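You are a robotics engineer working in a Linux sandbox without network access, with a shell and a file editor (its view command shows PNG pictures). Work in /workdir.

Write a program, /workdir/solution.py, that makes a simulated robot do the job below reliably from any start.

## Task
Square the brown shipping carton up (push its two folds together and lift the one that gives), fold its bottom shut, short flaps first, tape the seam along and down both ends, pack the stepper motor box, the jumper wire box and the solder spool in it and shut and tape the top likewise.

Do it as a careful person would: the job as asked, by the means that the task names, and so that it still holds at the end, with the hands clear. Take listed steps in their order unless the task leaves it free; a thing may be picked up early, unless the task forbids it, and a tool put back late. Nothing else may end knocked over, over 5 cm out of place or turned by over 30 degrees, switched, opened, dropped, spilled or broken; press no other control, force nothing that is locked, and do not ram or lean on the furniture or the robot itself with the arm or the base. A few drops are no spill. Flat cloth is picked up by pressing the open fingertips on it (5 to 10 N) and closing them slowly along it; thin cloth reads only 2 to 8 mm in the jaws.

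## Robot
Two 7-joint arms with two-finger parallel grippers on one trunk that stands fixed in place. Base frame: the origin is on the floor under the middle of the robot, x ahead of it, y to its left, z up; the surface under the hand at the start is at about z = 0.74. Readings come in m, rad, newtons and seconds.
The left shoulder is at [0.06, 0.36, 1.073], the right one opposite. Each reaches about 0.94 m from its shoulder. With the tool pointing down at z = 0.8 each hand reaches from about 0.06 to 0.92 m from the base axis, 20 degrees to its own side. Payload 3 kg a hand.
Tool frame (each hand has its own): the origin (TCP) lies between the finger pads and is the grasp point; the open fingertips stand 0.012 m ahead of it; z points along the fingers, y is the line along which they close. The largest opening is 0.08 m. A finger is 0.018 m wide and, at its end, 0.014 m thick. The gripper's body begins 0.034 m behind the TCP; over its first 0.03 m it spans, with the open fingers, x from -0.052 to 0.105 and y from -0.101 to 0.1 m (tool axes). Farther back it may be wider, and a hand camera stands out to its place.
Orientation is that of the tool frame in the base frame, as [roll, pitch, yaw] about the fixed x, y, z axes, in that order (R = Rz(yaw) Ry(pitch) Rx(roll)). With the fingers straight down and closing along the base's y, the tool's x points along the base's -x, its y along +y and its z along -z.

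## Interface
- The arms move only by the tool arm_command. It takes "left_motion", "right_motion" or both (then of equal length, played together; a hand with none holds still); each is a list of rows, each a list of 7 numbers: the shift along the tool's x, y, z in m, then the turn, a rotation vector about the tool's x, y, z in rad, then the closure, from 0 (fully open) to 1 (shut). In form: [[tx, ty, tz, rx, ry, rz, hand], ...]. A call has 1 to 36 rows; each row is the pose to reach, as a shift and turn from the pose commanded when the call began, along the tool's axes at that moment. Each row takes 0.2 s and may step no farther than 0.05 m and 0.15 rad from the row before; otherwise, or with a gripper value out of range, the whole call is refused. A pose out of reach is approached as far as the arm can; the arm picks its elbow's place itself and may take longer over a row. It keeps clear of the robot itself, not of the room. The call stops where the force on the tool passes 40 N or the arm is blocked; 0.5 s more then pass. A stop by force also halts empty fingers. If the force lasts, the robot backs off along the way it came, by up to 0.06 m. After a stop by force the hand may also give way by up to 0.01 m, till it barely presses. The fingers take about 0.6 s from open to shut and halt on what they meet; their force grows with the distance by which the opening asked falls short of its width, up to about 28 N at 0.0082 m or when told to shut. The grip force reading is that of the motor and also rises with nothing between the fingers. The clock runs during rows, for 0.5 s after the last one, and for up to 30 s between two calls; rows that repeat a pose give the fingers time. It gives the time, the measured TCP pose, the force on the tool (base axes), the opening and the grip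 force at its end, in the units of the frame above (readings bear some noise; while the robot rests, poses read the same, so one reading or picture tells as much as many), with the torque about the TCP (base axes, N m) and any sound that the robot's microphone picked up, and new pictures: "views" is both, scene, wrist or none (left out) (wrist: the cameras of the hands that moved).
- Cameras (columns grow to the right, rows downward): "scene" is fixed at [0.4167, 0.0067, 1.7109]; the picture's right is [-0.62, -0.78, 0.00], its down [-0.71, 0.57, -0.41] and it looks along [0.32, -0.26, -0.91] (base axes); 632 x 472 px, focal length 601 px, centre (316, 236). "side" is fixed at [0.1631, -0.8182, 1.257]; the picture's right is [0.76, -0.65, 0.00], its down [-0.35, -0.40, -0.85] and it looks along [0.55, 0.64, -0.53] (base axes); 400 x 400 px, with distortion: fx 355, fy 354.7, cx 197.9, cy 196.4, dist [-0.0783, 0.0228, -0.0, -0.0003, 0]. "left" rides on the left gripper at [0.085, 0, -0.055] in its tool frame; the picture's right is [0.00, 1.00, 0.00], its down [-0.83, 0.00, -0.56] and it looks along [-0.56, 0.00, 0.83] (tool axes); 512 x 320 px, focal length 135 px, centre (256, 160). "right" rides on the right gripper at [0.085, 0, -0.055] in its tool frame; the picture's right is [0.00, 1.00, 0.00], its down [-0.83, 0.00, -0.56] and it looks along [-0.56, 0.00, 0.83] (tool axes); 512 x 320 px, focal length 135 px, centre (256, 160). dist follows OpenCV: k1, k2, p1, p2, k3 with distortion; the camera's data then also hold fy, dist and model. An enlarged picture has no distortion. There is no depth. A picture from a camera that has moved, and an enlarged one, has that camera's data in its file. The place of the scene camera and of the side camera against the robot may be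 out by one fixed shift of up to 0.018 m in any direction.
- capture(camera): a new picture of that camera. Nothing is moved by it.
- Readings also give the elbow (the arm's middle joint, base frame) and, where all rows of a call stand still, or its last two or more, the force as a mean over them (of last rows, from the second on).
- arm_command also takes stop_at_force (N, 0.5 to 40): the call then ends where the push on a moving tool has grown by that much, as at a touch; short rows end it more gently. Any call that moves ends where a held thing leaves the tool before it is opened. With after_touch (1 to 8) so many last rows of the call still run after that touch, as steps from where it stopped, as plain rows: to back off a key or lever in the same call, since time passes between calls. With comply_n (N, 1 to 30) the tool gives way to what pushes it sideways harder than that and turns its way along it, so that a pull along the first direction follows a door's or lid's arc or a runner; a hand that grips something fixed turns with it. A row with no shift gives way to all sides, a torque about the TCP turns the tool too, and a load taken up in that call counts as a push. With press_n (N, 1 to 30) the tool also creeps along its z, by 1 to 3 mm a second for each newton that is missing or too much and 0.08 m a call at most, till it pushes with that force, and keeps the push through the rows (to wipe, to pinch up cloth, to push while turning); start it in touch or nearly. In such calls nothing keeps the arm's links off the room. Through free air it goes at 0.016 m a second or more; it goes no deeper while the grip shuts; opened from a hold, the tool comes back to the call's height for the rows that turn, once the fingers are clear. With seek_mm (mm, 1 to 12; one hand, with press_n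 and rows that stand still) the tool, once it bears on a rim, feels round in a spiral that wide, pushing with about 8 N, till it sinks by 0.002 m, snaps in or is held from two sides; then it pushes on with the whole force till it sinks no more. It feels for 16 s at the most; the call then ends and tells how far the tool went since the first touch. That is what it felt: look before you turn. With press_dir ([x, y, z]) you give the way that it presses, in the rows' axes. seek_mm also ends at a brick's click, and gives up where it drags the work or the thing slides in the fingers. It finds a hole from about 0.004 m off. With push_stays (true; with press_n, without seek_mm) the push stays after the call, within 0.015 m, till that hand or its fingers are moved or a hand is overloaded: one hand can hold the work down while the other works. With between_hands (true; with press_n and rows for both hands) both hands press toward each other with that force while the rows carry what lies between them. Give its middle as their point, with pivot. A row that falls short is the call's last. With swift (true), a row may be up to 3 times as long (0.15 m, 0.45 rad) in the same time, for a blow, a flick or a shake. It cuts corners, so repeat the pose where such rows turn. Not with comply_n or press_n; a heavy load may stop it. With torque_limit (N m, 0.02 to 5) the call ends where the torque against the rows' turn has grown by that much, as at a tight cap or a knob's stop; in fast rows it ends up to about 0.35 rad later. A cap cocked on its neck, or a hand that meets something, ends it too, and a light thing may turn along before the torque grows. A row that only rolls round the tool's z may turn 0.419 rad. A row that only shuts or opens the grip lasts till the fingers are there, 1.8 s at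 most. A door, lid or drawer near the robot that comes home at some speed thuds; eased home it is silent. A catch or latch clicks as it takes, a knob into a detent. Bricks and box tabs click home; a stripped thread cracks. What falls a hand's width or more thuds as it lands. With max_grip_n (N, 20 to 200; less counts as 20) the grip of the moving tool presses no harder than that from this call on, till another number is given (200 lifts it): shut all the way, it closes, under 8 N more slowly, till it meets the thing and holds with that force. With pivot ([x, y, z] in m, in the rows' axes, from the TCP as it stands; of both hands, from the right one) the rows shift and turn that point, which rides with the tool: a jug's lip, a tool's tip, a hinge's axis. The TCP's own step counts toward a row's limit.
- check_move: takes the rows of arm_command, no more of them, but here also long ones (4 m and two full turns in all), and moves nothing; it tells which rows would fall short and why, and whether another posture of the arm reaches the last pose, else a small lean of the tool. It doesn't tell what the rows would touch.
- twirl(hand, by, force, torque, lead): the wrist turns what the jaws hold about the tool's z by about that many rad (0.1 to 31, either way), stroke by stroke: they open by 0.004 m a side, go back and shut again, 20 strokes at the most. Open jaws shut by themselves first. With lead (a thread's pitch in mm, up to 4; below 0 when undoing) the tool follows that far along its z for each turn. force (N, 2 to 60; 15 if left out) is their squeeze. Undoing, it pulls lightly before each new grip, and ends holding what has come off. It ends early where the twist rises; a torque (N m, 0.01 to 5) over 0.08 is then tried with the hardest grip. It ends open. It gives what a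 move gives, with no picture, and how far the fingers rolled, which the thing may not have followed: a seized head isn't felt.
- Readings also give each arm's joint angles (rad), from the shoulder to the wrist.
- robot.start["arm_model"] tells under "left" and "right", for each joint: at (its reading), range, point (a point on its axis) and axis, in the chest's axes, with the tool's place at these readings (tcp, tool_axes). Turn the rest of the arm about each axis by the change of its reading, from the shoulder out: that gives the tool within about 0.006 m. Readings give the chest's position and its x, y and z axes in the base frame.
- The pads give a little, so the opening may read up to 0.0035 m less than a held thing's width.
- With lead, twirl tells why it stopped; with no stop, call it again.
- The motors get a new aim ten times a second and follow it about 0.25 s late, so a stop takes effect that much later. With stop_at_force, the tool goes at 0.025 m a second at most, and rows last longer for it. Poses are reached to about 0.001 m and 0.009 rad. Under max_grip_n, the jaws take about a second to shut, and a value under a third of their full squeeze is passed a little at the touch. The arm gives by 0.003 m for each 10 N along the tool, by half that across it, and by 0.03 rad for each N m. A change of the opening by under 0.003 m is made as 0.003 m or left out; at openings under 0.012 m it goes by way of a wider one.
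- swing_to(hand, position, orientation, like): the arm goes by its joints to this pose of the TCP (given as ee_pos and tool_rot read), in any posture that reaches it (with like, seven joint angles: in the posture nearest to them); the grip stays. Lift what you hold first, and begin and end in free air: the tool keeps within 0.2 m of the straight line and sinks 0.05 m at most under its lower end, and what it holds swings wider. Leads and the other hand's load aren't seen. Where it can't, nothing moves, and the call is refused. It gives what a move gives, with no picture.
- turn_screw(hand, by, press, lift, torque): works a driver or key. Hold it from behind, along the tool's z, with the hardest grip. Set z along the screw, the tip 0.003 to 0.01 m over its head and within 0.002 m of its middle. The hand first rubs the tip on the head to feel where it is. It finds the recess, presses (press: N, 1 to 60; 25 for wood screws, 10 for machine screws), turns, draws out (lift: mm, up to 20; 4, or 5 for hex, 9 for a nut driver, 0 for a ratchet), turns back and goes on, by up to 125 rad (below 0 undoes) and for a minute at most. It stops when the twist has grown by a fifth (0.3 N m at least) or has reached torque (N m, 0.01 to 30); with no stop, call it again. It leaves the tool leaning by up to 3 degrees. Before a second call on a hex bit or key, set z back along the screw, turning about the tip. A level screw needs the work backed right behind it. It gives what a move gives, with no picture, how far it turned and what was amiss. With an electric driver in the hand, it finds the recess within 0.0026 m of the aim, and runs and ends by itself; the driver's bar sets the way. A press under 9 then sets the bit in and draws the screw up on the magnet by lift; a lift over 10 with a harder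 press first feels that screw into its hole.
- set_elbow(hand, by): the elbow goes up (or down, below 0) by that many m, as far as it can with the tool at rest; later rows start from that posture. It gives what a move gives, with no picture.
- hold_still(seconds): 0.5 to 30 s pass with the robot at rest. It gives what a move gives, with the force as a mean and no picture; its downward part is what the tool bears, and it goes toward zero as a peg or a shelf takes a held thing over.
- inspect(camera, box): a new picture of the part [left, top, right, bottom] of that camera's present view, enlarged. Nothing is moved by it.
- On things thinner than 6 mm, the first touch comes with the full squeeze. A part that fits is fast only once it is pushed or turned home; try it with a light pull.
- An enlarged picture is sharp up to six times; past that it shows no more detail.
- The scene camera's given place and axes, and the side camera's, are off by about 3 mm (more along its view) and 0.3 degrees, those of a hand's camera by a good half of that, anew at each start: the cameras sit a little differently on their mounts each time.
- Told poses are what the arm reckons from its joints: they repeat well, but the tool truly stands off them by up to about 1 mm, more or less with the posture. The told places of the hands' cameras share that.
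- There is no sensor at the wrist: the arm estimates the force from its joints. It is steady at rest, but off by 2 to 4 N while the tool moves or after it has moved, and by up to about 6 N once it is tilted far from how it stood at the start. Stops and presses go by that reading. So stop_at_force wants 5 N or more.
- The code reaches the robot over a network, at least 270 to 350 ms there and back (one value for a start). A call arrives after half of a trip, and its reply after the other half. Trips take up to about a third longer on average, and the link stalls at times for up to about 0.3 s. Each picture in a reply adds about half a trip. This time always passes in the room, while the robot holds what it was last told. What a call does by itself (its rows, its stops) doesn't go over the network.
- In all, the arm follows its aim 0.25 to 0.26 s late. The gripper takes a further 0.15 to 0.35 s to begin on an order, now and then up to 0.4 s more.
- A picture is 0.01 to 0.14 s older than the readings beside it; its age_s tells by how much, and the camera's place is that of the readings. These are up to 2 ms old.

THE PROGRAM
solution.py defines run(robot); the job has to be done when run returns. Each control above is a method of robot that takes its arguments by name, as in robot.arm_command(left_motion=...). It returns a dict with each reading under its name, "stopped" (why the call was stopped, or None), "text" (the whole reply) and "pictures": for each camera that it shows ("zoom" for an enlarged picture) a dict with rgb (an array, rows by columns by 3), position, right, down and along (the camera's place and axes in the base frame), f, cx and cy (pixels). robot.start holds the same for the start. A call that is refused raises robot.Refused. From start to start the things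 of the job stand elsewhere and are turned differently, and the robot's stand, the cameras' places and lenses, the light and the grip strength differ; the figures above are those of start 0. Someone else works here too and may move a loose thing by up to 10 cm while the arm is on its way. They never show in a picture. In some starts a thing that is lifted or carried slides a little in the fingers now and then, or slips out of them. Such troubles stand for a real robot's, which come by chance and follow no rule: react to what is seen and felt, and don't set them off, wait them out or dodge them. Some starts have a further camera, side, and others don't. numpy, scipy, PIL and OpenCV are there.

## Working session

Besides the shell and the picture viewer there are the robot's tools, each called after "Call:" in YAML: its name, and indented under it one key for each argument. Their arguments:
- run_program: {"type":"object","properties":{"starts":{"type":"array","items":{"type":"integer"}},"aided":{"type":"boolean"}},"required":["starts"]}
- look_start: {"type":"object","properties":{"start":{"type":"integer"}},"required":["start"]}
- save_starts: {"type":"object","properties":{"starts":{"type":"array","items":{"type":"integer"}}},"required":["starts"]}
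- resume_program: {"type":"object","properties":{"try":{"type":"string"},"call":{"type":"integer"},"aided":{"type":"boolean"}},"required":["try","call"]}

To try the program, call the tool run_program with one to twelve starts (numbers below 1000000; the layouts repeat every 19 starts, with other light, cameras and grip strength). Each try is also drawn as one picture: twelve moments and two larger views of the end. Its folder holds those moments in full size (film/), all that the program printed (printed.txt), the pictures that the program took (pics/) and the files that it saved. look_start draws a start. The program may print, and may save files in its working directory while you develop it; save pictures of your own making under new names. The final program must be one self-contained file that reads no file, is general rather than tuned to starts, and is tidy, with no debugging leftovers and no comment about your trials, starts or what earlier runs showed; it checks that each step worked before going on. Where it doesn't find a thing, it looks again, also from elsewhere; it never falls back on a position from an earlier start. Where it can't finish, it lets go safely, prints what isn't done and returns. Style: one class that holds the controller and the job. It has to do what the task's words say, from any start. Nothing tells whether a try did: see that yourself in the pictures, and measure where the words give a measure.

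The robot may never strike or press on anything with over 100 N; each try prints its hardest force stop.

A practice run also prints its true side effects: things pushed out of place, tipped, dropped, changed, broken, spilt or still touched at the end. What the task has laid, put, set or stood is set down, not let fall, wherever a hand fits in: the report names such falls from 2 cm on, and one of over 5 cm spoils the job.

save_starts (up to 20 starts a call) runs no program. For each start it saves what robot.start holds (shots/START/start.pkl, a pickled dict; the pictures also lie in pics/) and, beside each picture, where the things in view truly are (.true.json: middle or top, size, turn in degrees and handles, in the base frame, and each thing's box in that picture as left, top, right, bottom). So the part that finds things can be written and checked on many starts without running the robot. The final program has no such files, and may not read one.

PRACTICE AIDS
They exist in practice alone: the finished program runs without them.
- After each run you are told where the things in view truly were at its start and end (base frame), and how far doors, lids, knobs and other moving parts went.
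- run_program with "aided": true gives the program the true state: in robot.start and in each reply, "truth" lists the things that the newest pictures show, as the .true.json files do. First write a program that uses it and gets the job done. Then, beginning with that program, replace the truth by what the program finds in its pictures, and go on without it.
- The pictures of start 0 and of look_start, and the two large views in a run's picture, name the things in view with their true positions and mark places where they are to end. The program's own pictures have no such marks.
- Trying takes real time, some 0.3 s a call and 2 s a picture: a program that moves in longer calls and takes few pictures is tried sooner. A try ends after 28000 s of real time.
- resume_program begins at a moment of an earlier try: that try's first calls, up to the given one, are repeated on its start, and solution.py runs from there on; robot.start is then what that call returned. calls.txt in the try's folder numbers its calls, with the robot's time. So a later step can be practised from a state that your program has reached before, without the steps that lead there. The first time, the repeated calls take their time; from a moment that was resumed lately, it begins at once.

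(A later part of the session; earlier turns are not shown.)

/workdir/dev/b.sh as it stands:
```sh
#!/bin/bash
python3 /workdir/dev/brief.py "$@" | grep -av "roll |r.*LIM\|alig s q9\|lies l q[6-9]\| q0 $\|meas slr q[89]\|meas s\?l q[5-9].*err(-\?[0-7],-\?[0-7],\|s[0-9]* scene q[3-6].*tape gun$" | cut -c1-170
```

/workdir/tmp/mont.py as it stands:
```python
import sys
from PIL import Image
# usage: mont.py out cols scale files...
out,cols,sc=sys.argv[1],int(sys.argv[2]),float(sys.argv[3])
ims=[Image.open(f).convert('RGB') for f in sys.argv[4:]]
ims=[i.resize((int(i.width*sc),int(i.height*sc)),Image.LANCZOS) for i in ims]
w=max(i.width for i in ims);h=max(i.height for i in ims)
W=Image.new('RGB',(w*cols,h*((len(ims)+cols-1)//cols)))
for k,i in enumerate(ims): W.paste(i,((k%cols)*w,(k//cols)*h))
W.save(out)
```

Call:
run_program:
  starts: [20,23,28,29,30,38]
  aided: true

```text
start 20: the program ran to its end; ended at 494 s after 279 calls; force stops 0; side effects: none; picture: runs/079_start20/film.png
truly, at the start (base frame, m): stepper motor box middle [0.751, -0.094, 0.764], turned 139.0 degrees; brown shipping carton inside top [0.529, -0.103, 0.818], turned 160.0 degrees; jumper wire box middle [0.696, 0.024, 0.755], turned 73.0 degrees; solder spool middle [0.505, 0.133, 0.755], turned -120.0 degrees; brown shipping carton front bottom flap middle [0.543, -0.061, 0.742], turned to 0.0 degrees (shut 90.0, open 0.0); brown shipping carton left bottom flap middle [0.575, -0.077, 0.748], turned to 0.0 degrees (shut 90.0, open 0.0); brown shipping carton back bottom flap middle [0.402, -0.011, 0.751], turned to 0.0 degrees (shut 90.0, open 0.0); brown shipping carton right bottom flap middle [0.368, -0.003, 0.744], turned to -0.0 degrees (shut 90.0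, open 0.0); brown shipping carton left top flap middle [0.518, -0.237, 0.748], turned to 0.0 degrees (shut 90.0, open 0.0); brown shipping carton front top flap middle [0.484, -0.229, 0.742], turned to 0.0 degrees (shut 90.0, open 0.0); brown shipping carton left wall middle [0.547, -0.157, 0.748], turned to 2.0 degrees (shut 90.0, open 0.0); brown shipping carton back wall middle [0.372, -0.095, 0.751], turned to 178.0 degrees (shut 90.0, open 0.0); brown shipping carton right wall middle [0.339, -0.083, 0.744], turned to 2.0 degrees (shut 90.0, open 0.0); red tape gun middle [0.636, -0.584, 0.769], turned 12.0 degrees; purple resistor block middle [0.612, 0.468, 0.765], turned -90.0 degrees; leaflet middle [0.918, -0.207, 0.873], turned -91.0 degrees
truly, at the end (base frame, m): brown shipping carton middle [0.559, 0.038, 0.866], turned -157.0 degrees; stepper motor box middle [0.741, 0.071, 0.764], turned 135.0 degrees; brown shipping carton inside top [0.589, -0.033, 0.911], turned -157.0 degrees; jumper wire box middle [0.782, 0.201, 0.755], turned 90.0 degrees; solder spool middle [0.679, 0.211, 0.755], turned -70.0 degrees; brown shipping carton left bottom flap middle [0.653, -0.004, 0.909], turned to 96.3 degrees (shut 90.0, open 0.0); brown shipping carton left wall middle [0.689, 0.009, 0.866], turned to 87.5 degrees (shut 90.0, open 0.0); brown shipping carton front bottom flap middle [0.574, 0.003, 0.917], turned to 90.5 degrees (shut 90.0, open 0.0); brown shipping carton back bottom flap middle [0.597, -0.071, 0.917], turned to 90.3 degrees (shut 90.0, open 0.0); brown shipping carton left top flap middle [0.689, 0.009, 0.782], turned to 0.0 degrees (shut 90.0, open 0.0); brown shipping carton back wall middle [0.612, -0.106, 0.866], turned to 92.5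 degrees (shut 90.0, open 0.0); brown shipping carton right bottom flap middle [0.518, -0.064, 0.911], turned to 93.6 degrees (shut 90.0, open 0.0); brown shipping carton front top flap middle [0.56, 0.037, 0.778], turned to 1.7 degrees (shut 90.0, open 0.0); brown shipping carton back top flap middle [0.612, -0.105, 0.778], turned to 1.5 degrees (shut 90.0, open 0.0); brown shipping carton right wall middle [0.482, -0.077, 0.866], turned to 87.5 degrees (shut 90.0, open 0.0); brown shipping carton right top flap middle [0.482, -0.077, 0.782], turned to -0.1 degrees (shut 90.0, open 0.0)
truly, parts that move: brown shipping carton front bottom flap turns from 90 (shut) to 0 (open) degrees: 0 at the start, -0.5 to 90.5 on the way, 90.5 at the end; brown shipping carton left bottom flap turns from 90 (shut) to 0 (open) degrees: 0 at the start, 0 to 161.2 on the way, 96.3 at the end; brown shipping carton back bottom flap turns from 90 (shut) to 0 (open) degrees: 0 at the start, -0.6 to 90.6 on the way, 90.3 at the end; brown shipping carton right bottom flap turns from 90 (shut) to 0 (open) degrees: -0 at the start, -0.1 to 157.2 on the way, 93.6 at the end; brown shipping carton left top flap turns from 90 (shut) to 0 (open) degrees: 0 at the start, 0 to 0 on the way, 0 at the end; brown shipping carton front top flap turns from 90 (shut) to 0 (open) degrees: 0 at the start, 0 to 2.3 on the way, 1.7 at the end; brown shipping carton left wall turns from 90 (shut) to 0 (open) degrees: 2 at the start, 2 to 131.6 on the way, 87.5 at the end; brown shipping carton back wall turns from 90 (shut) to 0 (open) degrees: 178 at the start, 48.4 to 178 on the way, 92.5 at the end

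start 23: the program ran to its end; ended at 840 s after 477 calls; force stops 0; side effects: none; picture: runs/079_start23/film.png
truly, at the start (base frame, m): stepper motor box middle [0.614, -0.012, 0.764], turned 23.0 degrees; brown shipping carton inside top [0.509, -0.232, 0.818], turned -142.0 degrees; jumper wire box middle [0.736, -0.026, 0.755], turned 52.0 degrees; solder spool middle [0.616, 0.077, 0.755], turned -127.0 degrees; brown shipping carton back wall middle [0.419, -0.36, 0.751], turned to 178.0 degrees (shut 90.0, open 0.0); brown shipping carton back top flap middle [0.474, -0.43, 0.751], turned to 0.0 degrees (shut 90.0, open 0.0); brown shipping carton back bottom flap middle [0.364, -0.29, 0.751], turned to 0.0 degrees (shut 90.0, open 0.0); brown shipping carton right bottom flap middle [0.339, -0.315, 0.744], turned to -0.0 degrees (shut 90.0, open 0.0); brown shipping carton front top flap middle [0.592, -0.337, 0.742], turned to 0.0 degrees (shut 90.0, open 0.0); brown shipping carton left wall middle [0.564, -0.245, 0.748], turned to 2.0 degrees (shut 90.0, open 0.0); brown shipping carton left top flap middle [0.617, -0.312, 0.748], turned to 0.0 degrees (shut 90.0, open 0.0); brown shipping carton front bottom flap middle [0.482, -0.197, 0.742], turned to 0.0 degrees (shut 90.0, open 0.0); brown shipping carton left bottom flap middle [0.512, -0.179, 0.748], turned to 0.0 degrees (shut 90.0, open 0.0); red tape gun middle [0.663, -0.666, 0.769], turned 20.0 degrees
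truly, at the end (base frame, m): brown shipping carton middle [0.546, 0.033, 0.792], turned 23.0 degrees; stepper motor box middle [0.59, -0.06, 0.797], turned 24.0 degrees; brown shipping carton inside top [0.576, -0.038, 0.748], turned 23.0 degrees; jumper wire box middle [0.576, -0.027, 0.758], turned -156.0 degrees; solder spool middle [0.566, -0.004, 0.788], turned -111.0 degrees; brown shipping carton front top flap middle [0.561, -0.003, 0.843], turned to 90.4 degrees (shut 90.0, open 0.0); brown shipping carton left top flap middle [0.511, -0.064, 0.836], turned to 94.4 degrees (shut 90.0, open 0.0); brown shipping carton back top flap middle [0.598, -0.071, 0.843], turned to 90.4 degrees (shut 90.0, open 0.0); brown shipping carton left wall middle [0.477, -0.081, 0.792], turned to 87.5 degrees (shut 90.0, open 0.0); purple resistor block middle [0.612, 0.418, 0.765], turned -90.0 degrees; brown shipping carton back wall middle [0.613, -0.106, 0.792], turned to 92.5 degrees (shut 90.0, open 0.0); brown shipping carton right top flap middle [0.648, -0.009, 0.835], turned to 95.8 degrees (shut 90.0, open 0.0); transistor block middle [0.612, 0.47, 0.766], turned -90.0 degrees; blue resistor block middle [0.682, 0.418, 0.765], turned -90.0 degrees; brown shipping carton left bottom flap middle [0.511, -0.064, 0.745], turned to 89.7 degrees (shut 90.0, open 0.0); brown shipping carton front bottom flap middle [0.561, -0.003, 0.742], turned to 90.0 degrees (shut 90.0, open 0.0)
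truly, parts that move: brown shipping carton back wall turns from 90 (shut) to 0 (open) degrees: 178 at the start, 49.4 to 178 on the way, 92.5 at the end; brown shipping carton back top flap turns from 90 (shut) to 0 (open) degrees: 0 at the start, -110.1 to 90.5 on the way, 90.4 at the end; brown shipping carton back bottom flap turns from 90 (shut) to 0 (open) degrees: 0 at the start, 0 to 90.3 on the way, 90 at the end; brown shipping carton right bottom flap turns from 90 (shut) to 0 (open) degrees: -0 at the start, -0 to 166.5 on the way, 94.3 at the end; brown shipping carton front top flap turns from 90 (shut) to 0 (open) degrees: 0 at the start, -110.3 to 90.4 on the way, 90.4 at the end; brown shipping carton left wall turns from 90 (shut) to 0 (open) degrees: 2 at the start, 2 to 130.6 on the way, 87.5 at the end; brown shipping carton left top flap turns from 90 (shut) to 0 (open) degrees: 0 at the start, 0 to 158.5 on the way, 94.4 at the end; brown shipping carton front bottom flap turns from 90 (shut) to 0 (open) degrees: 0 at the start, 0 to 90.3 on the way, 90 at the end

start 28: the program ran to its end; ended at 830 s after 464 calls; force stops 2, the hardest at 40 N; side effects: spares carton back bottom is still touched; spares carton front bottom is still touched; spares gun is still touched; picture: runs/079_start28/film.png
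truly, at the start (base frame, m): brown shipping carton middle [0.544, -0.069, 0.742], turned -89.0 degrees; stepper motor box middle [0.504, 0.195, 0.764], turned 74.0 degrees; brown shipping carton inside top [0.499, -0.07, 0.818], turned -89.0 degrees; jumper wire box middle [0.735, 0.135, 0.755], turned -169.0 degrees; solder spool middle [0.588, 0.158, 0.755], turned 106.0 degrees; brown shipping carton back wall middle [0.547, -0.219, 0.751], turned to 178.0 degrees (shut 90.0, open 0.0); brown shipping carton back bottom flap middle [0.458, -0.221, 0.751], turned to 0.0 degrees (shut 90.0, open 0.0); brown shipping carton left wall middle [0.543, -0.034, 0.748], turned to 2.0 degrees (shut 90.0, open 0.0); brown shipping carton front bottom flap middle [0.455, -0.071, 0.742], turned to 0.0 degrees (shut 90.0, open 0.0); brown shipping carton back top flap middle [0.635, -0.218, 0.751], turned to 0.0 degrees (shut 90.0, open 0.0); brown shipping carton left bottom flap middle [0.458, -0.036, 0.748], turned to 0.0 degrees (shut 90.0, open 0.0); brown shipping carton front top flap middle [0.633, -0.068, 0.742], turned to 0.0 degrees (shut 90.0, open 0.0); brown shipping carton left top flap middle [0.628, -0.033, 0.748], turned to 0.0 degrees (shut 90.0, open 0.0); purple resistor block middle [0.612, 0.568, 0.765], turned -90.0 degrees; blue resistor block middle [0.682, 0.568, 0.765], turned -90.0 degrees; red tape gun middle [0.589, -0.45, 0.769], turned 11.0 degrees
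truly, at the end (base frame, m): brown shipping carton middle [0.56, 0.048, 0.866], turned -166.0 degrees; stepper motor box middle [0.74, 0.07, 0.764], turned 45.0 degrees; brown shipping carton inside top [0.579, -0.027, 0.911], turned -166.0 degrees; jumper wire box middle [0.781, 0.2, 0.755], turned 90.0 degrees; solder spool middle [0.68, 0.21, 0.755], turned 166.0 degrees; brown shipping carton right bottom flap middle [0.505, -0.047, 0.91], turned to 94.9 degrees (shut 90.0, open 0.0); red tape gun middle [0.58, -0.513, 0.935], turned -23.0 degrees; brown shipping carton right wall middle [0.467, -0.055, 0.866], turned to 87.4 degrees (shut 90.0, open 0.0); brown shipping carton back bottom flap middle [0.582, -0.066, 0.919], turned to 87.2 degrees (shut 90.0, open 0.0); brown shipping carton front bottom flap middle [0.57, 0.011, 0.919], turned to 87.6 degrees (shut 90.0, open 0.0); brown shipping carton back wall middle [0.592, -0.103, 0.866], turned to 92.6 degrees (shut 90.0, open 0.0); brown shipping carton right top flap middle [0.467, -0.055, 0.782], turned to -0.0 degrees (shut 90.0, open 0.0); brown shipping carton left bottom flap middle [0.647, -0.008, 0.911], turned to 93.4 degrees (shut 90.0, open 0.0); brown shipping carton back top flap middle [0.591, -0.102, 0.778], turned to 1.7 degrees (shut 90.0, open 0.0); brown shipping carton front top flap middle [0.56, 0.047, 0.778], turned to 1.1 degrees (shut 90.0, open 0.0); brown shipping carton left wall middle [0.684, 0.0, 0.866], turned to 87.4 degrees (shut 90.0, open 0.0)
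truly, parts that move: brown shipping carton back wall turns from 90 (shut) to 0 (open) degrees: 178 at the start, 49.3 to 178 on the way, 92.6 at the end; brown shipping carton back bottom flap turns from 90 (shut) to 0 (open) degrees: 0 at the start, 0 to 90.4 on the way, 87.2 at the end; brown shipping carton left wall turns from 90 (shut) to 0 (open) degrees: 2 at the start, 2 to 130.7 on the way, 87.4 at the end; brown shipping carton front bottom flap turns from 90 (shut) to 0 (open) degrees: 0 at the start, 0 to 90.4 on the way, 87.6 at the end; brown shipping carton back top flap turns from 90 (shut) to 0 (open) degrees: 0 at the start, -0.3 to 2.7 on the way, 1.7 at the end; brown shipping carton left bottom flap turns from 90 (shut) to 0 (open) degrees: 0 at the start, 0 to 157.1 on the way, 93.4 at the end; brown shipping carton front top flap turns from 90 (shut) to 0 (open) degrees: 0 at the start, 0 to 1.9 on the way, 1.1 at the end; brown shipping carton left top flap turns from 90 (shut) to 0 (open) degrees: 0 at the start, 0 to 0 on the way, 0 at the end

start 29: the program ran to its end; ended at 840 s after 457 calls; force stops 0; side effects: none; picture: runs/079_start29/film.png
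truly, at the start (base frame, m): brown shipping carton middle [0.609, -0.234, 0.742], turned -91.0 degrees; stepper motor box middle [0.596, -0.042, 0.764], turned -154.0 degrees; brown shipping carton inside top [0.565, -0.233, 0.818], turned -91.0 degrees; jumper wire box middle [0.699, -0.01, 0.755], turned -1.0 degrees; solder spool middle [0.492, -0.072, 0.755], turned 83.0 degrees; brown shipping carton back bottom flap middle [0.517, -0.382, 0.751], turned to 0.0 degrees (shut 90.0, open 0.0); brown shipping carton back wall middle [0.606, -0.384, 0.751], turned to 178.0 degrees (shut 90.0, open 0.0); brown shipping carton front bottom flap middle [0.52, -0.232, 0.742], turned to 0.0 degrees (shut 90.0, open 0.0); red tape gun middle [0.561, -0.582, 0.769], turned 18.0 degrees; brown shipping carton back top flap middle [0.695, -0.386, 0.751], turned to 0.0 degrees (shut 90.0, open 0.0); brown shipping carton left bottom flap middle [0.525, -0.197, 0.748], turned to 0.0 degrees (shut 90.0, open 0.0); brown shipping carton left wall middle [0.61, -0.199, 0.748], turned to 2.0 degrees (shut 90.0, open 0.0); brown shipping carton front top flap middle [0.698, -0.236, 0.742], turned to 0.0 degrees (shut 90.0, open 0.0); brown shipping carton left top flap middle [0.695, -0.201, 0.748], turned to 0.0 degrees (shut 90.0, open 0.0); leaflet middle [0.893, -0.283, 0.873], turned -92.0 degrees
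truly, at the end (base frame, m): brown shipping carton middle [0.549, 0.032, 0.792], turned 23.0 degrees; stepper motor box middle [0.592, -0.064, 0.797], turned -157.0 degrees; brown shipping carton inside top [0.578, -0.039, 0.748], turned 23.0 degrees; jumper wire box middle [0.578, -0.032, 0.758], turned 23.0 degrees; solder spool middle [0.569, -0.01, 0.788], turned 122.0 degrees; brown shipping carton front top flap middle [0.563, -0.003, 0.843], turned to 90.4 degrees (shut 90.0, open 0.0); brown shipping carton left top flap middle [0.513, -0.065, 0.836], turned to 94.7 degrees (shut 90.0, open 0.0); brown shipping carton back top flap middle [0.599, -0.072, 0.843], turned to 90.4 degrees (shut 90.0, open 0.0); brown shipping carton left wall middle [0.478, -0.081, 0.792], turned to 87.4 degrees (shut 90.0, open 0.0); purple resistor block middle [0.612, 0.418, 0.765], turned -90.0 degrees; brown shipping carton back wall middle [0.614, -0.107, 0.792], turned to 92.6 degrees (shut 90.0, open 0.0); brown shipping carton right top flap middle [0.65, -0.011, 0.836], turned to 95.0 degrees (shut 90.0, open 0.0); transistor block middle [0.612, 0.47, 0.766], turned -90.0 degrees; red tape gun middle [0.567, -0.579, 0.769], turned 18.0 degrees; blue resistor block middle [0.682, 0.418, 0.765], turned -90.0 degrees; brown shipping carton left bottom flap middle [0.513, -0.065, 0.746], turned to 90.8 degrees (shut 90.0, open 0.0)
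truly, parts that move: brown shipping carton back bottom flap turns from 90 (shut) to 0 (open) degrees: 0 at the start, 0 to 90.4 on the way, 90 at the end; brown shipping carton back wall turns from 90 (shut) to 0 (open) degrees: 178 at the start, 49.4 to 178 on the way, 92.6 at the end; brown shipping carton front bottom flap turns from 90 (shut) to 0 (open) degrees: 0 at the start, 0 to 90.4 on the way, 90 at the end; brown shipping carton back top flap turns from 90 (shut) to 0 (open) degrees: 0 at the start, -110 to 90.4 on the way, 90.4 at the end; brown shipping carton left bottom flap turns from 90 (shut) to 0 (open) degrees: 0 at the start, 0 to 157.4 on the way, 90.8 at the end; brown shipping carton left wall turns from 90 (shut) to 0 (open) degrees: 2 at the start, 2 to 130.6 on the way, 87.4 at the end; brown shipping carton front top flap turns from 90 (shut) to 0 (open) degrees: 0 at the start, -110.1 to 90.4 on the way, 90.4 at the end; brown shipping carton left top flap turns from 90 (shut) to 0 (open) degrees: 0 at the start, 0 to 158.7 on the way, 94.7 at the end

start 30: the program ran to its end; ended at 976 s after 563 calls; force stops 0; side effects: none; picture: runs/079_start30/film.png
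truly, at the start (base frame, m): stepper motor box middle [0.608, 0.18, 0.764], turned -20.0 degrees; brown shipping carton inside top [0.755, -0.093, 0.818], turned -169.0 degrees; jumper wire box middle [0.584, 0.08, 0.755], turned -69.0 degrees; solder spool middle [0.774, 0.15, 0.755], turned -118.0 degrees; brown shipping carton back top flap middle [0.632, -0.252, 0.751], turned to 0.0 degrees (shut 90.0, open 0.0); brown shipping carton back wall middle [0.616, -0.164, 0.751], turned to 178.0 degrees (shut 90.0, open 0.0); brown shipping carton right bottom flap middle [0.566, -0.087, 0.744], turned to -0.0 degrees (shut 90.0, open 0.0); brown shipping carton back bottom flap middle [0.6, -0.077, 0.751], turned to 0.0 degrees (shut 90.0, open 0.0); brown shipping carton front top flap middle [0.78, -0.224, 0.742], turned to 0.0 degrees (shut 90.0, open 0.0); brown shipping carton left top flap middle [0.814, -0.214, 0.748], turned to 0.0 degrees (shut 90.0, open 0.0); brown shipping carton front bottom flap middle [0.747, -0.049, 0.742], turned to 0.0 degrees (shut 90.0, open 0.0); brown shipping carton left wall middle [0.798, -0.13, 0.748], turned to 2.0 degrees (shut 90.0, open 0.0); red tape gun middle [0.706, -0.508, 0.769], turned 8.0 degrees; brown shipping carton left bottom flap middle [0.783, -0.047, 0.748], turned to 0.0 degrees (shut 90.0, open 0.0); purple resistor block middle [0.712, 0.518, 0.765], turned -90.0 degrees; blue resistor block middle [0.782, 0.518, 0.765], turned -90.0 degrees
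truly, at the end (base frame, m): brown shipping carton middle [0.55, 0.029, 0.792], turned 23.0 degrees; stepper motor box middle [0.597, -0.065, 0.797], turned -67.0 degrees; brown shipping carton inside top [0.579, -0.042, 0.748], turned 23.0 degrees; jumper wire box middle [0.581, -0.033, 0.758], turned 23.0 degrees; solder spool middle [0.573, -0.009, 0.788], turned -10.0 degrees; brown shipping carton left top flap middle [0.514, -0.067, 0.837], turned to 93.3 degrees (shut 90.0, open 0.0); brown shipping carton front top flap middle [0.564, -0.006, 0.843], turned to 90.4 degrees (shut 90.0, open 0.0); brown shipping carton back top flap middle [0.6, -0.075, 0.843], turned to 90.4 degrees (shut 90.0, open 0.0); brown shipping carton left wall middle [0.479, -0.084, 0.792], turned to 87.5 degrees (shut 90.0, open 0.0); brown shipping carton back wall middle [0.615, -0.11, 0.792], turned to 92.5 degrees (shut 90.0, open 0.0); brown shipping carton right top flap middle [0.651, -0.013, 0.835], turned to 96.9 degrees (shut 90.0, open 0.0); brown shipping carton left bottom flap middle [0.514, -0.067, 0.746], turned to 89.9 degrees (shut 90.0, open 0.0); brown shipping carton front bottom flap middle [0.564, -0.006, 0.742], turned to 90.0 degrees (shut 90.0, open 0.0); brown shipping carton right wall middle [0.685, 0.003, 0.792], turned to 87.5 degrees (shut 90.0, open 0.0); brown shipping carton back bottom flap middle [0.6, -0.075, 0.742], turned to 90.0 degrees (shut 90.0, open 0.0)
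truly, parts that move: brown shipping carton back top flap turns from 90 (shut) to 0 (open) degrees: 0 at the start, -109.9 to 90.5 on the way, 90.4 at the end; brown shipping carton back wall turns from 90 (shut) to 0 (open) degrees: 178 at the start, 48.5 to 178 on the way, 92.5 at the end; brown shipping carton right bottom flap turns from 90 (shut) to 0 (open) degrees: -0 at the start, -0 to 160 on the way, 92.3 at the end; brown shipping carton back bottom flap turns from 90 (shut) to 0 (open) degrees: 0 at the start, 0 to 90.4 on the way, 90 at the end; brown shipping carton front top flap turns from 90 (shut) to 0 (open) degrees: 0 at the start, -110.2 to 90.4 on the way, 90.4 at the end; brown shipping carton left top flap turns from 90 (shut) to 0 (open) degrees: 0 at the start, 0 to 156.8 on the way, 93.3 at the end; brown shipping carton front bottom flap turns from 90 (shut) to 0 (open) degrees: 0 at the start, 0 to 90.4 on the way, 90 at the end; brown shipping carton left wall turns from 90 (shut) to 0 (open) degrees: 2 at the start, 2 to 131.5 on the way, 87.5 at the end

start 38: the program ran to its end; ended at 428 s after 253 calls; force stops 0; side effects: none; picture: runs/079_start38/film.png
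truly, at the start (base frame, m): stepper motor box middle [0.596, -0.104, 0.764], turned 104.0 degrees; brown shipping carton inside top [0.626, -0.296, 0.818], turned -155.0 degrees; jumper wire box middle [0.719, 0.111, 0.755], turned -30.0 degrees; solder spool middle [0.747, -0.013, 0.755], turned 143.0 degrees; brown shipping carton back bottom flap middle [0.471, -0.318, 0.751], turned to 0.0 degrees (shut 90.0, open 0.0); brown shipping carton right bottom flap middle [0.441, -0.337, 0.744], turned to -0.0 degrees (shut 90.0, open 0.0); brown shipping carton back wall middle [0.508, -0.399, 0.751], turned to 178.0 degrees (shut 90.0, open 0.0); brown shipping carton back top flap middle [0.545, -0.48, 0.751], turned to 0.0 degrees (shut 90.0, open 0.0); brown shipping carton front bottom flap middle [0.607, -0.256, 0.742], turned to 0.0 degrees (shut 90.0, open 0.0); brown shipping carton left bottom flap middle [0.641, -0.245, 0.748], turned to 0.0 degrees (shut 90.0, open 0.0); brown shipping carton left wall middle [0.676, -0.322, 0.748], turned to 2.0 degrees (shut 90.0, open 0.0); brown shipping carton front top flap middle [0.681, -0.417, 0.742], turned to 0.0 degrees (shut 90.0, open 0.0); brown shipping carton left top flap middle [0.712, -0.399, 0.748], turned to 0.0 degrees (shut 90.0, open 0.0)
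truly, at the end (base frame, m): brown shipping carton middle [0.557, 0.04, 0.866], turned -158.0 degrees; stepper motor box middle [0.74, 0.07, 0.764], turned -45.0 degrees; brown shipping carton inside top [0.586, -0.031, 0.911], turned -158.0 degrees; jumper wire box middle [0.779, 0.2, 0.755], turned -90.0 degrees; solder spool middle [0.682, 0.21, 0.755], turned -77.0 degrees; brown shipping carton left bottom flap middle [0.651, -0.002, 0.911], turned to 93.5 degrees (shut 90.0, open 0.0); brown shipping carton left wall middle [0.687, 0.011, 0.866], turned to 87.5 degrees (shut 90.0, open 0.0); brown shipping carton front bottom flap middle [0.572, 0.005, 0.917], turned to 90.4 degrees (shut 90.0, open 0.0); brown shipping carton back bottom flap middle [0.595, -0.069, 0.917], turned to 90.4 degrees (shut 90.0, open 0.0); brown shipping carton left top flap middle [0.687, 0.011, 0.782], turned to -0.0 degrees (shut 90.0, open 0.0); brown shipping carton back wall middle [0.609, -0.104, 0.866], turned to 92.5 degrees (shut 90.0, open 0.0); brown shipping carton right bottom flap middle [0.516, -0.061, 0.91], turned to 94.8 degrees (shut 90.0, open 0.0); brown shipping carton front top flap middle [0.557, 0.039, 0.778], turned to 1.6 degrees (shut 90.0, open 0.0); brown shipping carton back top flap middle [0.609, -0.103, 0.778], turned to 1.4 degrees (shut 90.0, open 0.0); brown shipping carton right wall middle [0.48, -0.075, 0.866], turned to 87.5 degrees (shut 90.0, open 0.0); brown shipping carton right top flap middle [0.48, -0.074, 0.782], turned to -0.1 degrees (shut 90.0, open 0.0)
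truly, parts that move: brown shipping carton back bottom flap turns from 90 (shut) to 0 (open) degrees: 0 at the start, 0 to 90.4 on the way, 90.4 at the end; brown shipping carton right bottom flap turns from 90 (shut) to 0 (open) degrees: -0 at the start, -0.1 to 159.1 on the way, 94.8 at the end; brown shipping carton back wall turns from 90 (shut) to 0 (open) degrees: 178 at the start, 48.9 to 178 on the way, 92.5 at the end; brown shipping carton back top flap turns from 90 (shut) to 0 (open) degrees: 0 at the start, 0 to 1.9 on the way, 1.4 at the end; brown shipping carton front bottom flap turns from 90 (shut) to 0 (open) degrees: 0 at the start, 0 to 90.4 on the way, 90.4 at the end; brown shipping carton left bottom flap turns from 90 (shut) to 0 (open) degrees: 0 at the start, 0 to 157.1 on the way, 93.5 at the end; brown shipping carton left wall turns from 90 (shut) to 0 (open) degrees: 2 at the start, 2 to 131.1 on the way, 87.5 at the end; brown shipping carton front top flap turns from 90 (shut) to 0 (open) degrees: 0 at the start, 0 to 1.6 on the way, 1.6 at the end
```

```bash
cd /workdir && dev/b.sh 079
```

```text
##### 079_start20
[0]@6 t5 [1]@153 t263 [2]@172 t291 [3]@190 t323 [4]@208 t355 [5]@225 t381
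== DONE 270
solution.py", line 1519, in main
RuntimeError: (a pose is out of reach)
  #276 t492 walls |r e[0,0,0] F[0,-1,-2] right hand out of reach (row 2: the arm is stretched; short by 0.008 m and 0.017 rad)
##### 079_start23
[0]@6 t4
!! the thing is no longer in the fingers.
   m56 meas l q0 (0.724,0.015,0) d124 solder s err(185,-59,0.0) [1]@145 t227 [2]@164 t257 [3]@182 t288 [4]@200 t321 [5]@217 t346
== DONE 263 [6]@276 t472 [7]@305 t519 [8]@321 t545 [9]@342 t582 [10]@364 t616 [11]@384 t652 [12]@405 t690 [13]@422 t718
== DONE 465
##### 079_start28
[0]@6 t6
   s23 scene q50 (0.738,0.111,98) stepper  err(234,-84,114.0) [1]@125 t213 [2]@144 t242 [3]@162 t273 [4]@180 t308 [5]@197 t334
   m202 meas sr q84 (0.624,-0.436,10,0,0,0) d1 tape gun err(7,-4,-1.2)
!! (stopped in row 16 (right hand): the arm was blocked; the commanded pose is now the measured one).
  #217 t365 run_tape |r e[0,0,0] F[-1,-1,-5] gap21.8 the right wrist leant on something, up to 41 N stopped in row 16 (right hand): the arm was blocked
  #218 t370 put_gun_back |r e[0,-3,0] F[-1,-1,0] gap21.8 the right wrist leant on something, up to 28 N
   m226 meas sr q84 (0.625,-0.440,9,0,0,0) d9 tape gun err(7,-2,-0.7)
!! (stopped in row 16 (right hand): the arm was blocked; the commanded pose is now the measured one).
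  #241 t410 run_tape |r e[0,0,0] F[0,-2,-6] gap21.8 the right wrist leant on something, up to 46 N stopped in row 16 (right hand): the arm was blocked
  #242 t416 put_gun_back |r e[0,-2,1] F[0,-1,-1] gap21.8 the right wrist leant on something, up to 7 N
   m250 meas sr q84 (0.625,-0.439,9,0,0,0) d8 tape gun err(6,-4,-0.9)
!! (stopped in row 16 (right hand): the arm was blocked; the commanded pose is now the measured one).
  #265 t457 run_tape |r e[0,0,0] F[0,-1,-5] gap21.8 the right wrist leant on something, up to 65 N stopped in row 16 (right hand): the arm was blocked
  #266 t462 put_gun_back |r e[1,-2,1] F[-1,-2,0] gap21.8 the right wrist leant on something, up to 7 N
   m274 meas sr q84 (0.625,-0.439,9,0,0,0) d9 tape gun err(6,-4,-0.9)
!! (stopped in row 16 (right hand): the force on the tool passed its limit at 40 N (the readings are from afte
  #289 t503 run_tape |r e[0,0,0] F[-1,-2,-7] gap21.8 the right wrist leant on something, up to 17 N stopped in row 16 (right hand):  at 40 N
  #290 t508 put_gun_back |r e[0,-1,1] F[-1,-3,2] gap21.8 the right wrist leant on something, up to 12 N
   m298 meas sr q84 (0.625,-0.439,9,0,0,0) d8 tape gun err(6,-3,-0.9)
!! (stopped in row 17 (right hand): the arm was blocked; the commanded pose is now the measured one).
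  #313 t548 run_tape |r e[0,0,0] F[0,-3,-5] gap21.8 the right wrist leant on something, up to 52 N hardest press of base, trunk or arm so far: 47 N stopped in row 17 (rig
  #314 t549 put_gun_back |r e[0,0,0] F[0,-1,-4] gap21.8 the right wrist leant on something, up to 12 N hardest press of base, trunk or arm so far: 47 N stopped in row 2 (
  #315 t550 put_gun_back |r e[0,0,0] F[0,-1,-4] gap21.8 the right wrist leant on something, up to 42 N hardest press of base, trunk or arm so far: 47 N stopped in row 2 (
  #316 t552 back_off |r e[0,0,0] F[-1,-2,-4] gap21.8 the right wrist leant on something, up to 25 N hardest press of base, trunk or arm so far: 47 N stopped in row 1 (rig
  #317 t555 back_off |l e[0,0,0] F[1,2,6] |r e[0,0,0] F[-1,-2,-1] the right wrist leant on something, up to 24 N hardest press of base, trunk or arm so far: 47 N stopped 
   m322 meas sr q0 (0.543,-0.503,101,270,23,0) d102 tape gun err(30,74,-121.1) tilt90 dz17
   s324 scene q57 (0.542,-0.605,248,180,0,0) tape gun err(34,-30,14.8) tilt90 dz17
   s325 right q67 (0.513,-0.584,222,270,23,0) tape gun err(0,-7,0.2) tilt90 dz17
   m327 meas sr q69 (0.513,-0.583,222,270,23,0) d1 tape gun err(0,-6,-0.0) tilt90 dz17
   m329 conf r q87 (0.513,-0.580,222,270,23,0) d3 tape gun err(-0,-2,-0.0) tilt90 dz17
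   m340 conf r q62 (0.599,-0.440,-190,0,0,0) d1 tape gun err(-0,-1,-0.1)
   m359 meas sr q83 (0.610,-0.519,5,0,0,0) d9 tape gun err(5,-2,0.3)
!! (stopped in row 16 (right hand): the arm was blocked (hand on something outside); the commanded pose is now
  #374 t659 run_tape |r e[0,0,0] F[-1,-4,-5] gap21.8 the right wrist leant on something, up to 37 N hardest press of base, trunk or arm so far: 47 N stopped in row 16 (ri
  #375 t661 put_gun_back |r e[0,0,0] F[-2,-2,-5] gap21.8 the right wrist leant on something, up to 18 N hardest press of base, trunk or arm so far: 47 N stopped in row 3 
  #376 t662 put_gun_back |r e[0,0,0] F[-2,-1,-5] gap21.8 the right wrist leant on something, up to 28 N hardest press of base, trunk or arm so far: 47 N stopped in row 2 
  #377 t663 back_off |r e[0,0,0] F[-2,-1,-5] gap21.8 the right wrist leant on something, up to 20 N hardest press of base, trunk or arm so far: 47 N stopped in row 1 (rig
  #378 t666 back_off |l e[1,0,-2] F[1,0,2] |r e[0,0,0] F[-1,-1,-1] the right wrist leant on something, up to 11 N hardest press of base, trunk or arm so far: 47 N
  #379 t669 go_home |l e[0,0,-2] F[0,1,2] |r e[0,-1,0] F[0,-2,-1] the right wrist leant on something, up to 8 N hardest press of base, trunk or arm so far: 47 N
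   m383 meas sr q72 (0.517,-0.389,-65,270,0,0) d157 tape gun err(3,1,9.2) tilt90 dz17
   m385 conf r q20 (0.500,-0.367,-65,270,0,0) d28 tape gun err(-15,22,9.2) tilt90 dz17
!! the thing has been moved.
   m390 meas sr q80 (0.516,-0.394,-74,270,23,0) d6 tape gun err(1,-4,-0.1) tilt90 dz17
   m392 conf r q86 (0.515,-0.394,-74,270,23,0) d1 tape gun err(1,-3,-0.1) tilt90 dz17
   m403 conf r q63 (0.603,-0.439,-192,0,0,0) d2 tape gun err(-0,0,-0.1)
   m422 meas sr q83 (0.611,-0.520,4,0,0,0) d10 tape gun err(5,-4,-0.8)
!! (stopped in row 16 (right hand): the arm was blocked; the commanded pose is now the measured one).
  #437 t784 run_tape |r e[0,0,0] F[-1,-2,-5] gap21.8 the right wrist leant on something, up to 96 N hardest press of base, trunk or arm so far: 47 N stopped in row 16 (ri
  #438 t789 put_gun_back |r e[0,-2,0] F[-2,-1,-1] gap21.8 the right wrist leant on something, up to 7 N hardest press of base, trunk or arm so far: 47 N
   m446 meas sr q83 (0.624,-0.439,9,0,0,0) d8 tape gun err(6,-3,-0.7)
!! (stopped in row 16 (right hand): the arm was blocked; the commanded pose is now the measured one).
File "solution.py", line 1519, in main
RuntimeError: it failed again and again
  #461 t828 run_tape |r e[0,0,0] F[-1,-1,-6] gap21.8 the right wrist leant on something, up to 39 N hardest press of base, trunk or arm so far: 47 N stopped in row 16 (ri
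##### 079_start29
[0]@6 t5
== DONE 244 [6]@257 t463 [7]@286 t510 [8]@302 t538 [9]@323 t576 [10]@345 t613 [11]@365 t648
   m405 meas sr q85 (0.596,-0.565,17,0,0,0) d1 tape gun err(6,-5,-0.9)
   m442 meas sr q85 (0.600,-0.563,17,0,0,0) d12 tape gun err(7,-6,-1.2)
== DONE 445
##### 079_start30
[0]@6 t4
   s23 scene q48 (0.609,0.181,250) stepper  err(1,1,-0.5)
   s24 left q51 (0.621,0.104,8) stepper  err(13,-76,118.4)
!! (stopped in row 2 (left hand): the held thing left the tool; the commanded pose is now the measured one).
  #53 t75 take_item |l e[0,0,0] F[1,0,2] stopped in row 2 (left hand): the held thing left the tool [1]@164 t262 [2]@183 t290 [3]@201 t321 [4]@219 t353 [5]@236 t380
!! (stopped in row 5 (right hand): the held thing left the tool; the commanded pose is now the measured one).
  #255 t408 take_gun |r e[0,0,0] F[1,-1,0] gap0.0 stopped in row 5 (right hand): the held thing left the tool
!! (stopped in row 6 (right hand): the held thing left the tool; the commanded pose is now the measured one).
  #277 t447 run_tape |r e[0,0,0] F[0,3,0] gap0.0 stopped in row 6 (right hand): the held thing left the tool
   m283 meas sr q0 (1.428,-1.413,-75,0,0,0) d1149 tape gun err(859,-1103,47.2)
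   m288 meas sr q78 (0.567,-0.317,238,0,0,0) d4 tape gun err(-2,-6,0.1)
   m297 meas sr q87 (0.597,-0.526,-122,0,0,0) d7 tape gun err(-2,-8,-0.2)
  #305 t498 go_home |r e[0,0,0] F[1,-2,0] LIM q[-0.83,-0.35,0.62,2.49,0.24,0.96,-3.61]
   m308 meas sr q84 (0.600,-0.529,4,0,0,0) d7 tape gun err(8,-6,-1.5)
== DONE 349 [6]@362 t620 [7]@391 t666 [8]@407 t691 [9]@428 t725 [10]@450 t762 [11]@470 t792 [12]@491 t830 [13]@508 t855
== DONE 551
##### 079_start38
[0]@6 t5
   s20 left q41 (0.745,-0.010,40) solder s err(-2,3,0.0) [1]@127 t198 [2]@146 t226 [3]@164 t260
== DONE 244
solution.py", line 1519, in main
RuntimeError: (a pose is out of reach)
  #250 t426 walls |r e[0,0,0] F[-1,0,-2] right hand out of reach (row 2: the arm is stretched; short by 0.006 m and 0.017 rad)
```

```bash
cd /workdir && sed -n '/== 5/,/#219/p' runs/079_start28/log.txt | cut -c1-260; grep -n "^21[5-8] " runs/079_start28/calls.txt | cut -c1-300; grep -a "run_tape" runs/079_start23/log.txt | cut -c1-200; ls runs/079_start28 runs/079_start28/film
```

```text
== 5 tape the bottom @197 t334
#198 t337 locate |r e[0,0,0] F[0,0,0]
   s199 scene q77 (0.621,-0.437,10,0,0,0) tape gun err(3,-6,-1.2)
   s200 right q83 (0.624,-0.435,10,0,0,0) tape gun err(7,-3,-1.1)
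   m202 meas sr q84 (0.624,-0.436,10,0,0,0) d1 tape gun err(7,-4,-1.2)
   m205 meas slr q95 (0.585,-0.040,20,4,93,43) d0 standing err(3,-0,-0.6) T bbf:45 bw:93 fbf:45 lbf:94 rbf:95
#206 t346 hold_flaps_s |l e[0,-1,0] F[0,-1,3]
   m209 conf slr q95 (0.586,-0.038,20,4,93,43) d3 standing err(4,2,-0.6) T bbf:45 bw:93 fbf:45 lbf:94 rbf:95
#210 t349 hold_flaps_s |l e[-1,0,0] F[0,0,2]
#211 t352 hold_flaps_s |l e[0,-2,5] F[2,2,11]
#212 t354 take_gun |r e[0,0,-1] F[0,-1,0]
   m213 meas r q89 (0.619,-0.434,10,0,0,0) d6 tape gun err(2,-2,-0.9)
#214 t357 take_gun |r e[0,0,0] F[0,-1,2]
#215 t359 seize |r e[-1,0,0] F[0,0,1] gap21.8
#216 t361 take_gun |r e[-1,0,-1] F[-1,-1,-4] gap21.8
!! Starting over, since a move was cut short (stopped in row 16 (right hand): the arm was blocked; the commanded pose is now the measured one).
#217 t365 run_tape |r e[0,0,0] F[-1,-1,-5] gap21.8 the right wrist leant on something, up to 41 N stopped in row 16 (right hand): the arm was blocked; the commanded pose is now the measured one
#218 t370 put_gun_back |r e[0,-3,0] F[-1,-1,0] gap21.8 the right wrist leant on something, up to 28 N
#219 t373 release |r e[-1,-3,0] F[-1,-1,0]
215:215 358.9 s arm_command
216:216 360.8 s arm_command
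217:217 364.9 s arm_command
218:218 370.5 s arm_command
#237 t380 run_tape |r e[0,-1,0] F[-2,1,-6] gap22.1
#238 t386 run_tape |r e[0,0,0] F[-1,1,-4] gap22.1
#439 t746 run_tape |r e[0,0,0] F[0,0,-6] gap22.1
#440 t751 run_tape |r e[0,0,0] F[0,0,-5] gap22.1
runs/079_start28:
calls.txt
film
film.png
log.txt
m012.jpg
m013.jpg
m017.jpg
m021.jpg
m025.jpg
m027.jpg
m033.jpg
m034.jpg
m035.jpg
m036.jpg
m037.jpg
m039.jpg
m051.jpg
m052.jpg
m053.jpg
m054.jpg
m055.jpg
m057.jpg
m069.jpg
m070.jpg
m071.jpg
m072.jpg
m073.jpg
m075.jpg
m087.jpg
m088.jpg
m089.jpg
m090.jpg
m091.jpg
m095.jpg
m103.jpg
m104.jpg
m105.jpg
m106.jpg
m107.jpg
m111.jpg
m125.jpg
m128.jpg
m132.jpg
m144.jpg
m147.jpg
m151.jpg
m162.jpg
m165.jpg
m169.jpg
m180.jpg
m183.jpg
m187.jpg
m197.jpg
m202.jpg
m205.jpg
m209.jpg
m213.jpg
m226.jpg
m229.jpg
m233.jpg
m237.jpg
m250.jpg
m253.jpg
m257.jpg
m261.jpg
m274.jpg
m277.jpg
m281.jpg
m285.jpg
m298.jpg
m301.jpg
m305.jpg
m309.jpg
m322.jpg
m327.jpg
m329.jpg
m338.jpg
m340.jpg
m347.jpg
m349.jpg
m359.jpg
m362.jpg
m366.jpg
m370.jpg
m383.jpg
m385.jpg
m390.jpg
m392.jpg
m401.jpg
m403.jpg
m410.jpg
m412.jpg
m422.jpg
m425.jpg
m429.jpg
m433.jpg
m446.jpg
m449.jpg
m453.jpg
m457.jpg
pics
printed.txt
solution.py
states.pkl

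runs/079_start28/film:
00_0s.png
01_21s.png
02_68s.png
03_110s.png
04_153s.png
05_215s.png
06_334s.png
07_443s.png
08_564s.png
09_662s.png
10_776s.png
11_830s.png
```

View /workdir/runs/079_start28/film.png

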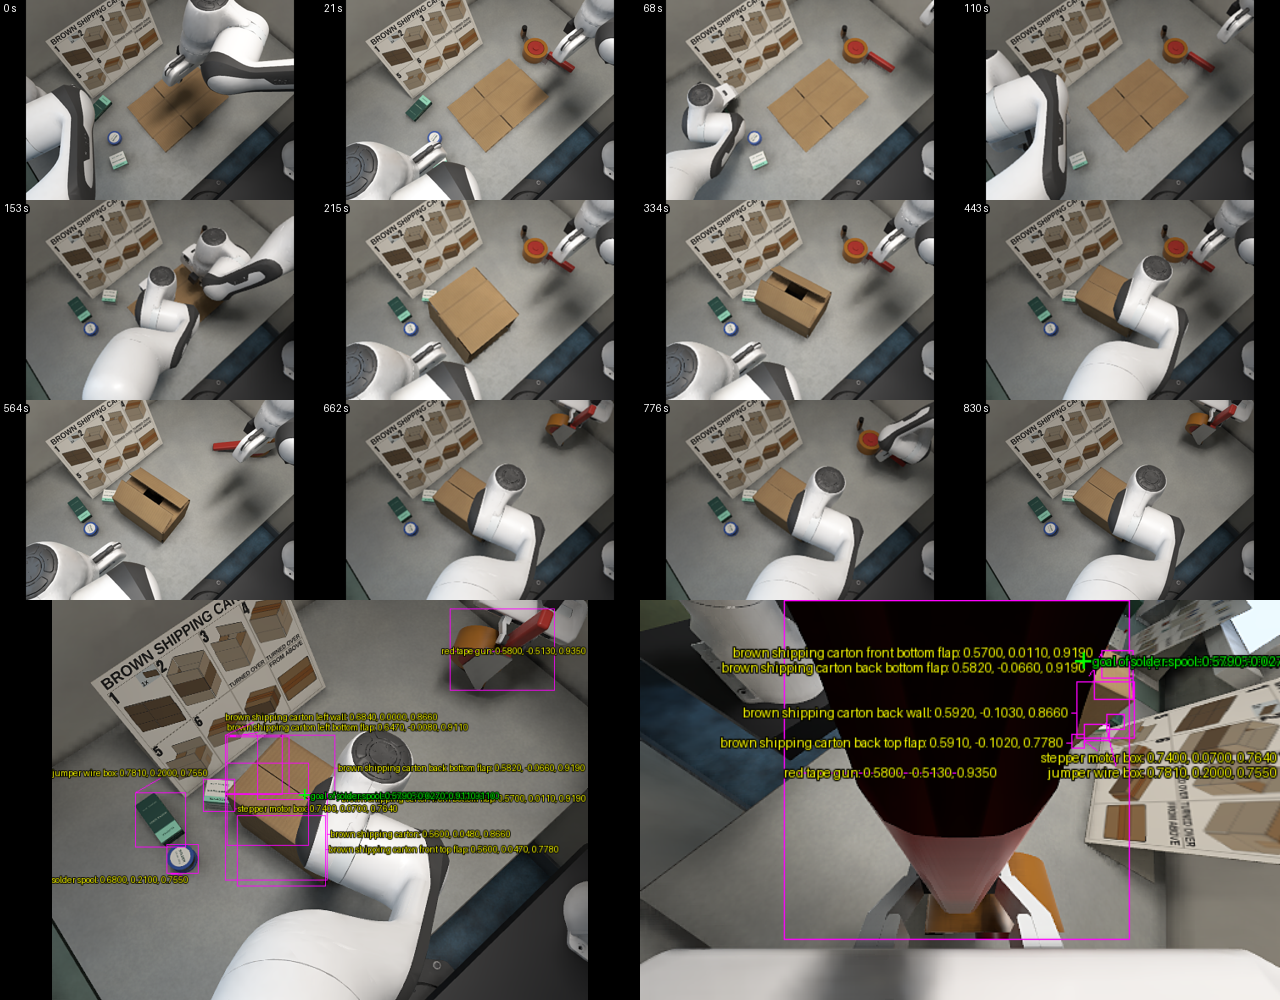

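```bash
cd /workdir && ls shots shots/9/pics; python3 tmp/mont.py tmp/m.png 2 1 $(ls shots/9/pics/*.png) ; cat shots/9/pics/*right*.json | head -c 600; grep -rn "GUN_WAY" tmp/src_057/* tmp/src_069/* | cut -c1-200
```

```text
shots:
0
1
10
11
12
13
14
15
16
17
18
19
2
3
4
5
6
7
8
9

shots/9/pics:
000_left.json
000_left.png
000_left.true.json
000_right.json
000_right.png
000_right.true.json
000_scene.json
000_scene.png
000_scene.true.json
000_side.json
000_side.png
000_side.true.json
{"position": [0.4874, -0.1832, 1.0925], "right": [-0.0005, 1.0, 0.0003], "down": [0.8268, 0.0003, 0.5625], "along": [0.5625, 0.0006, -0.8268], "f": 134.6, "cx": 256.0, "cy": 160.0, "age_s": 0.046}{"time_s": 0.0, "things": [{"name": "brown shipping carton", "centre": [0.544, -0.069, 0.742], "size": [0.22, 0.101, 0.004], "yaw": -89.0, "tilt": 0, "foot_top_z": [0.74, 0.743]}, {"name": "stepper motor box", "centre": [0.504, 0.195, 0.764], "size": [0.056, 0.05, 0.048], "yaw": 74.0, "tilt": 0, "foot_top_z": [0.74, 0.788], "box": [408, 56, 479, 95]}, {"name": "brown shipping carton inside", "top": [0tmp/src_057/0_head.py:26:GUN_WAY = np.array([0.5, -0.52, 0.96])                          # where the hand has room to turn it
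tmp/src_057/4_steps.py:189:        return self.carry('right', [(grip + Z * 0.02, None, None, 0.05), (grip + Z * 0.09, None, None, 0.12), (GUN_WAY,)])
tmp/src_057/4_steps.py:194:        if self.carry('right', [(GUN_WAY, down(yaw)), (grip + Z * 0.09,)]):
tmp/src_069/0_head.py:28:GUN_WAY = np.array([0.55, -0.52, 0.97])
tmp/src_069/4_steps.py:259:        hanging = [(GUN_WAY,), (GUN_WAY, axes)] * bool(self.aim['right'][1][2, 2] > -0.9)
tmp/src_069/4_steps.py:282:        self.carry('right', [(GUN_WAY,), (GUN_WAY, gun(0, 0, 0)[1])])
```

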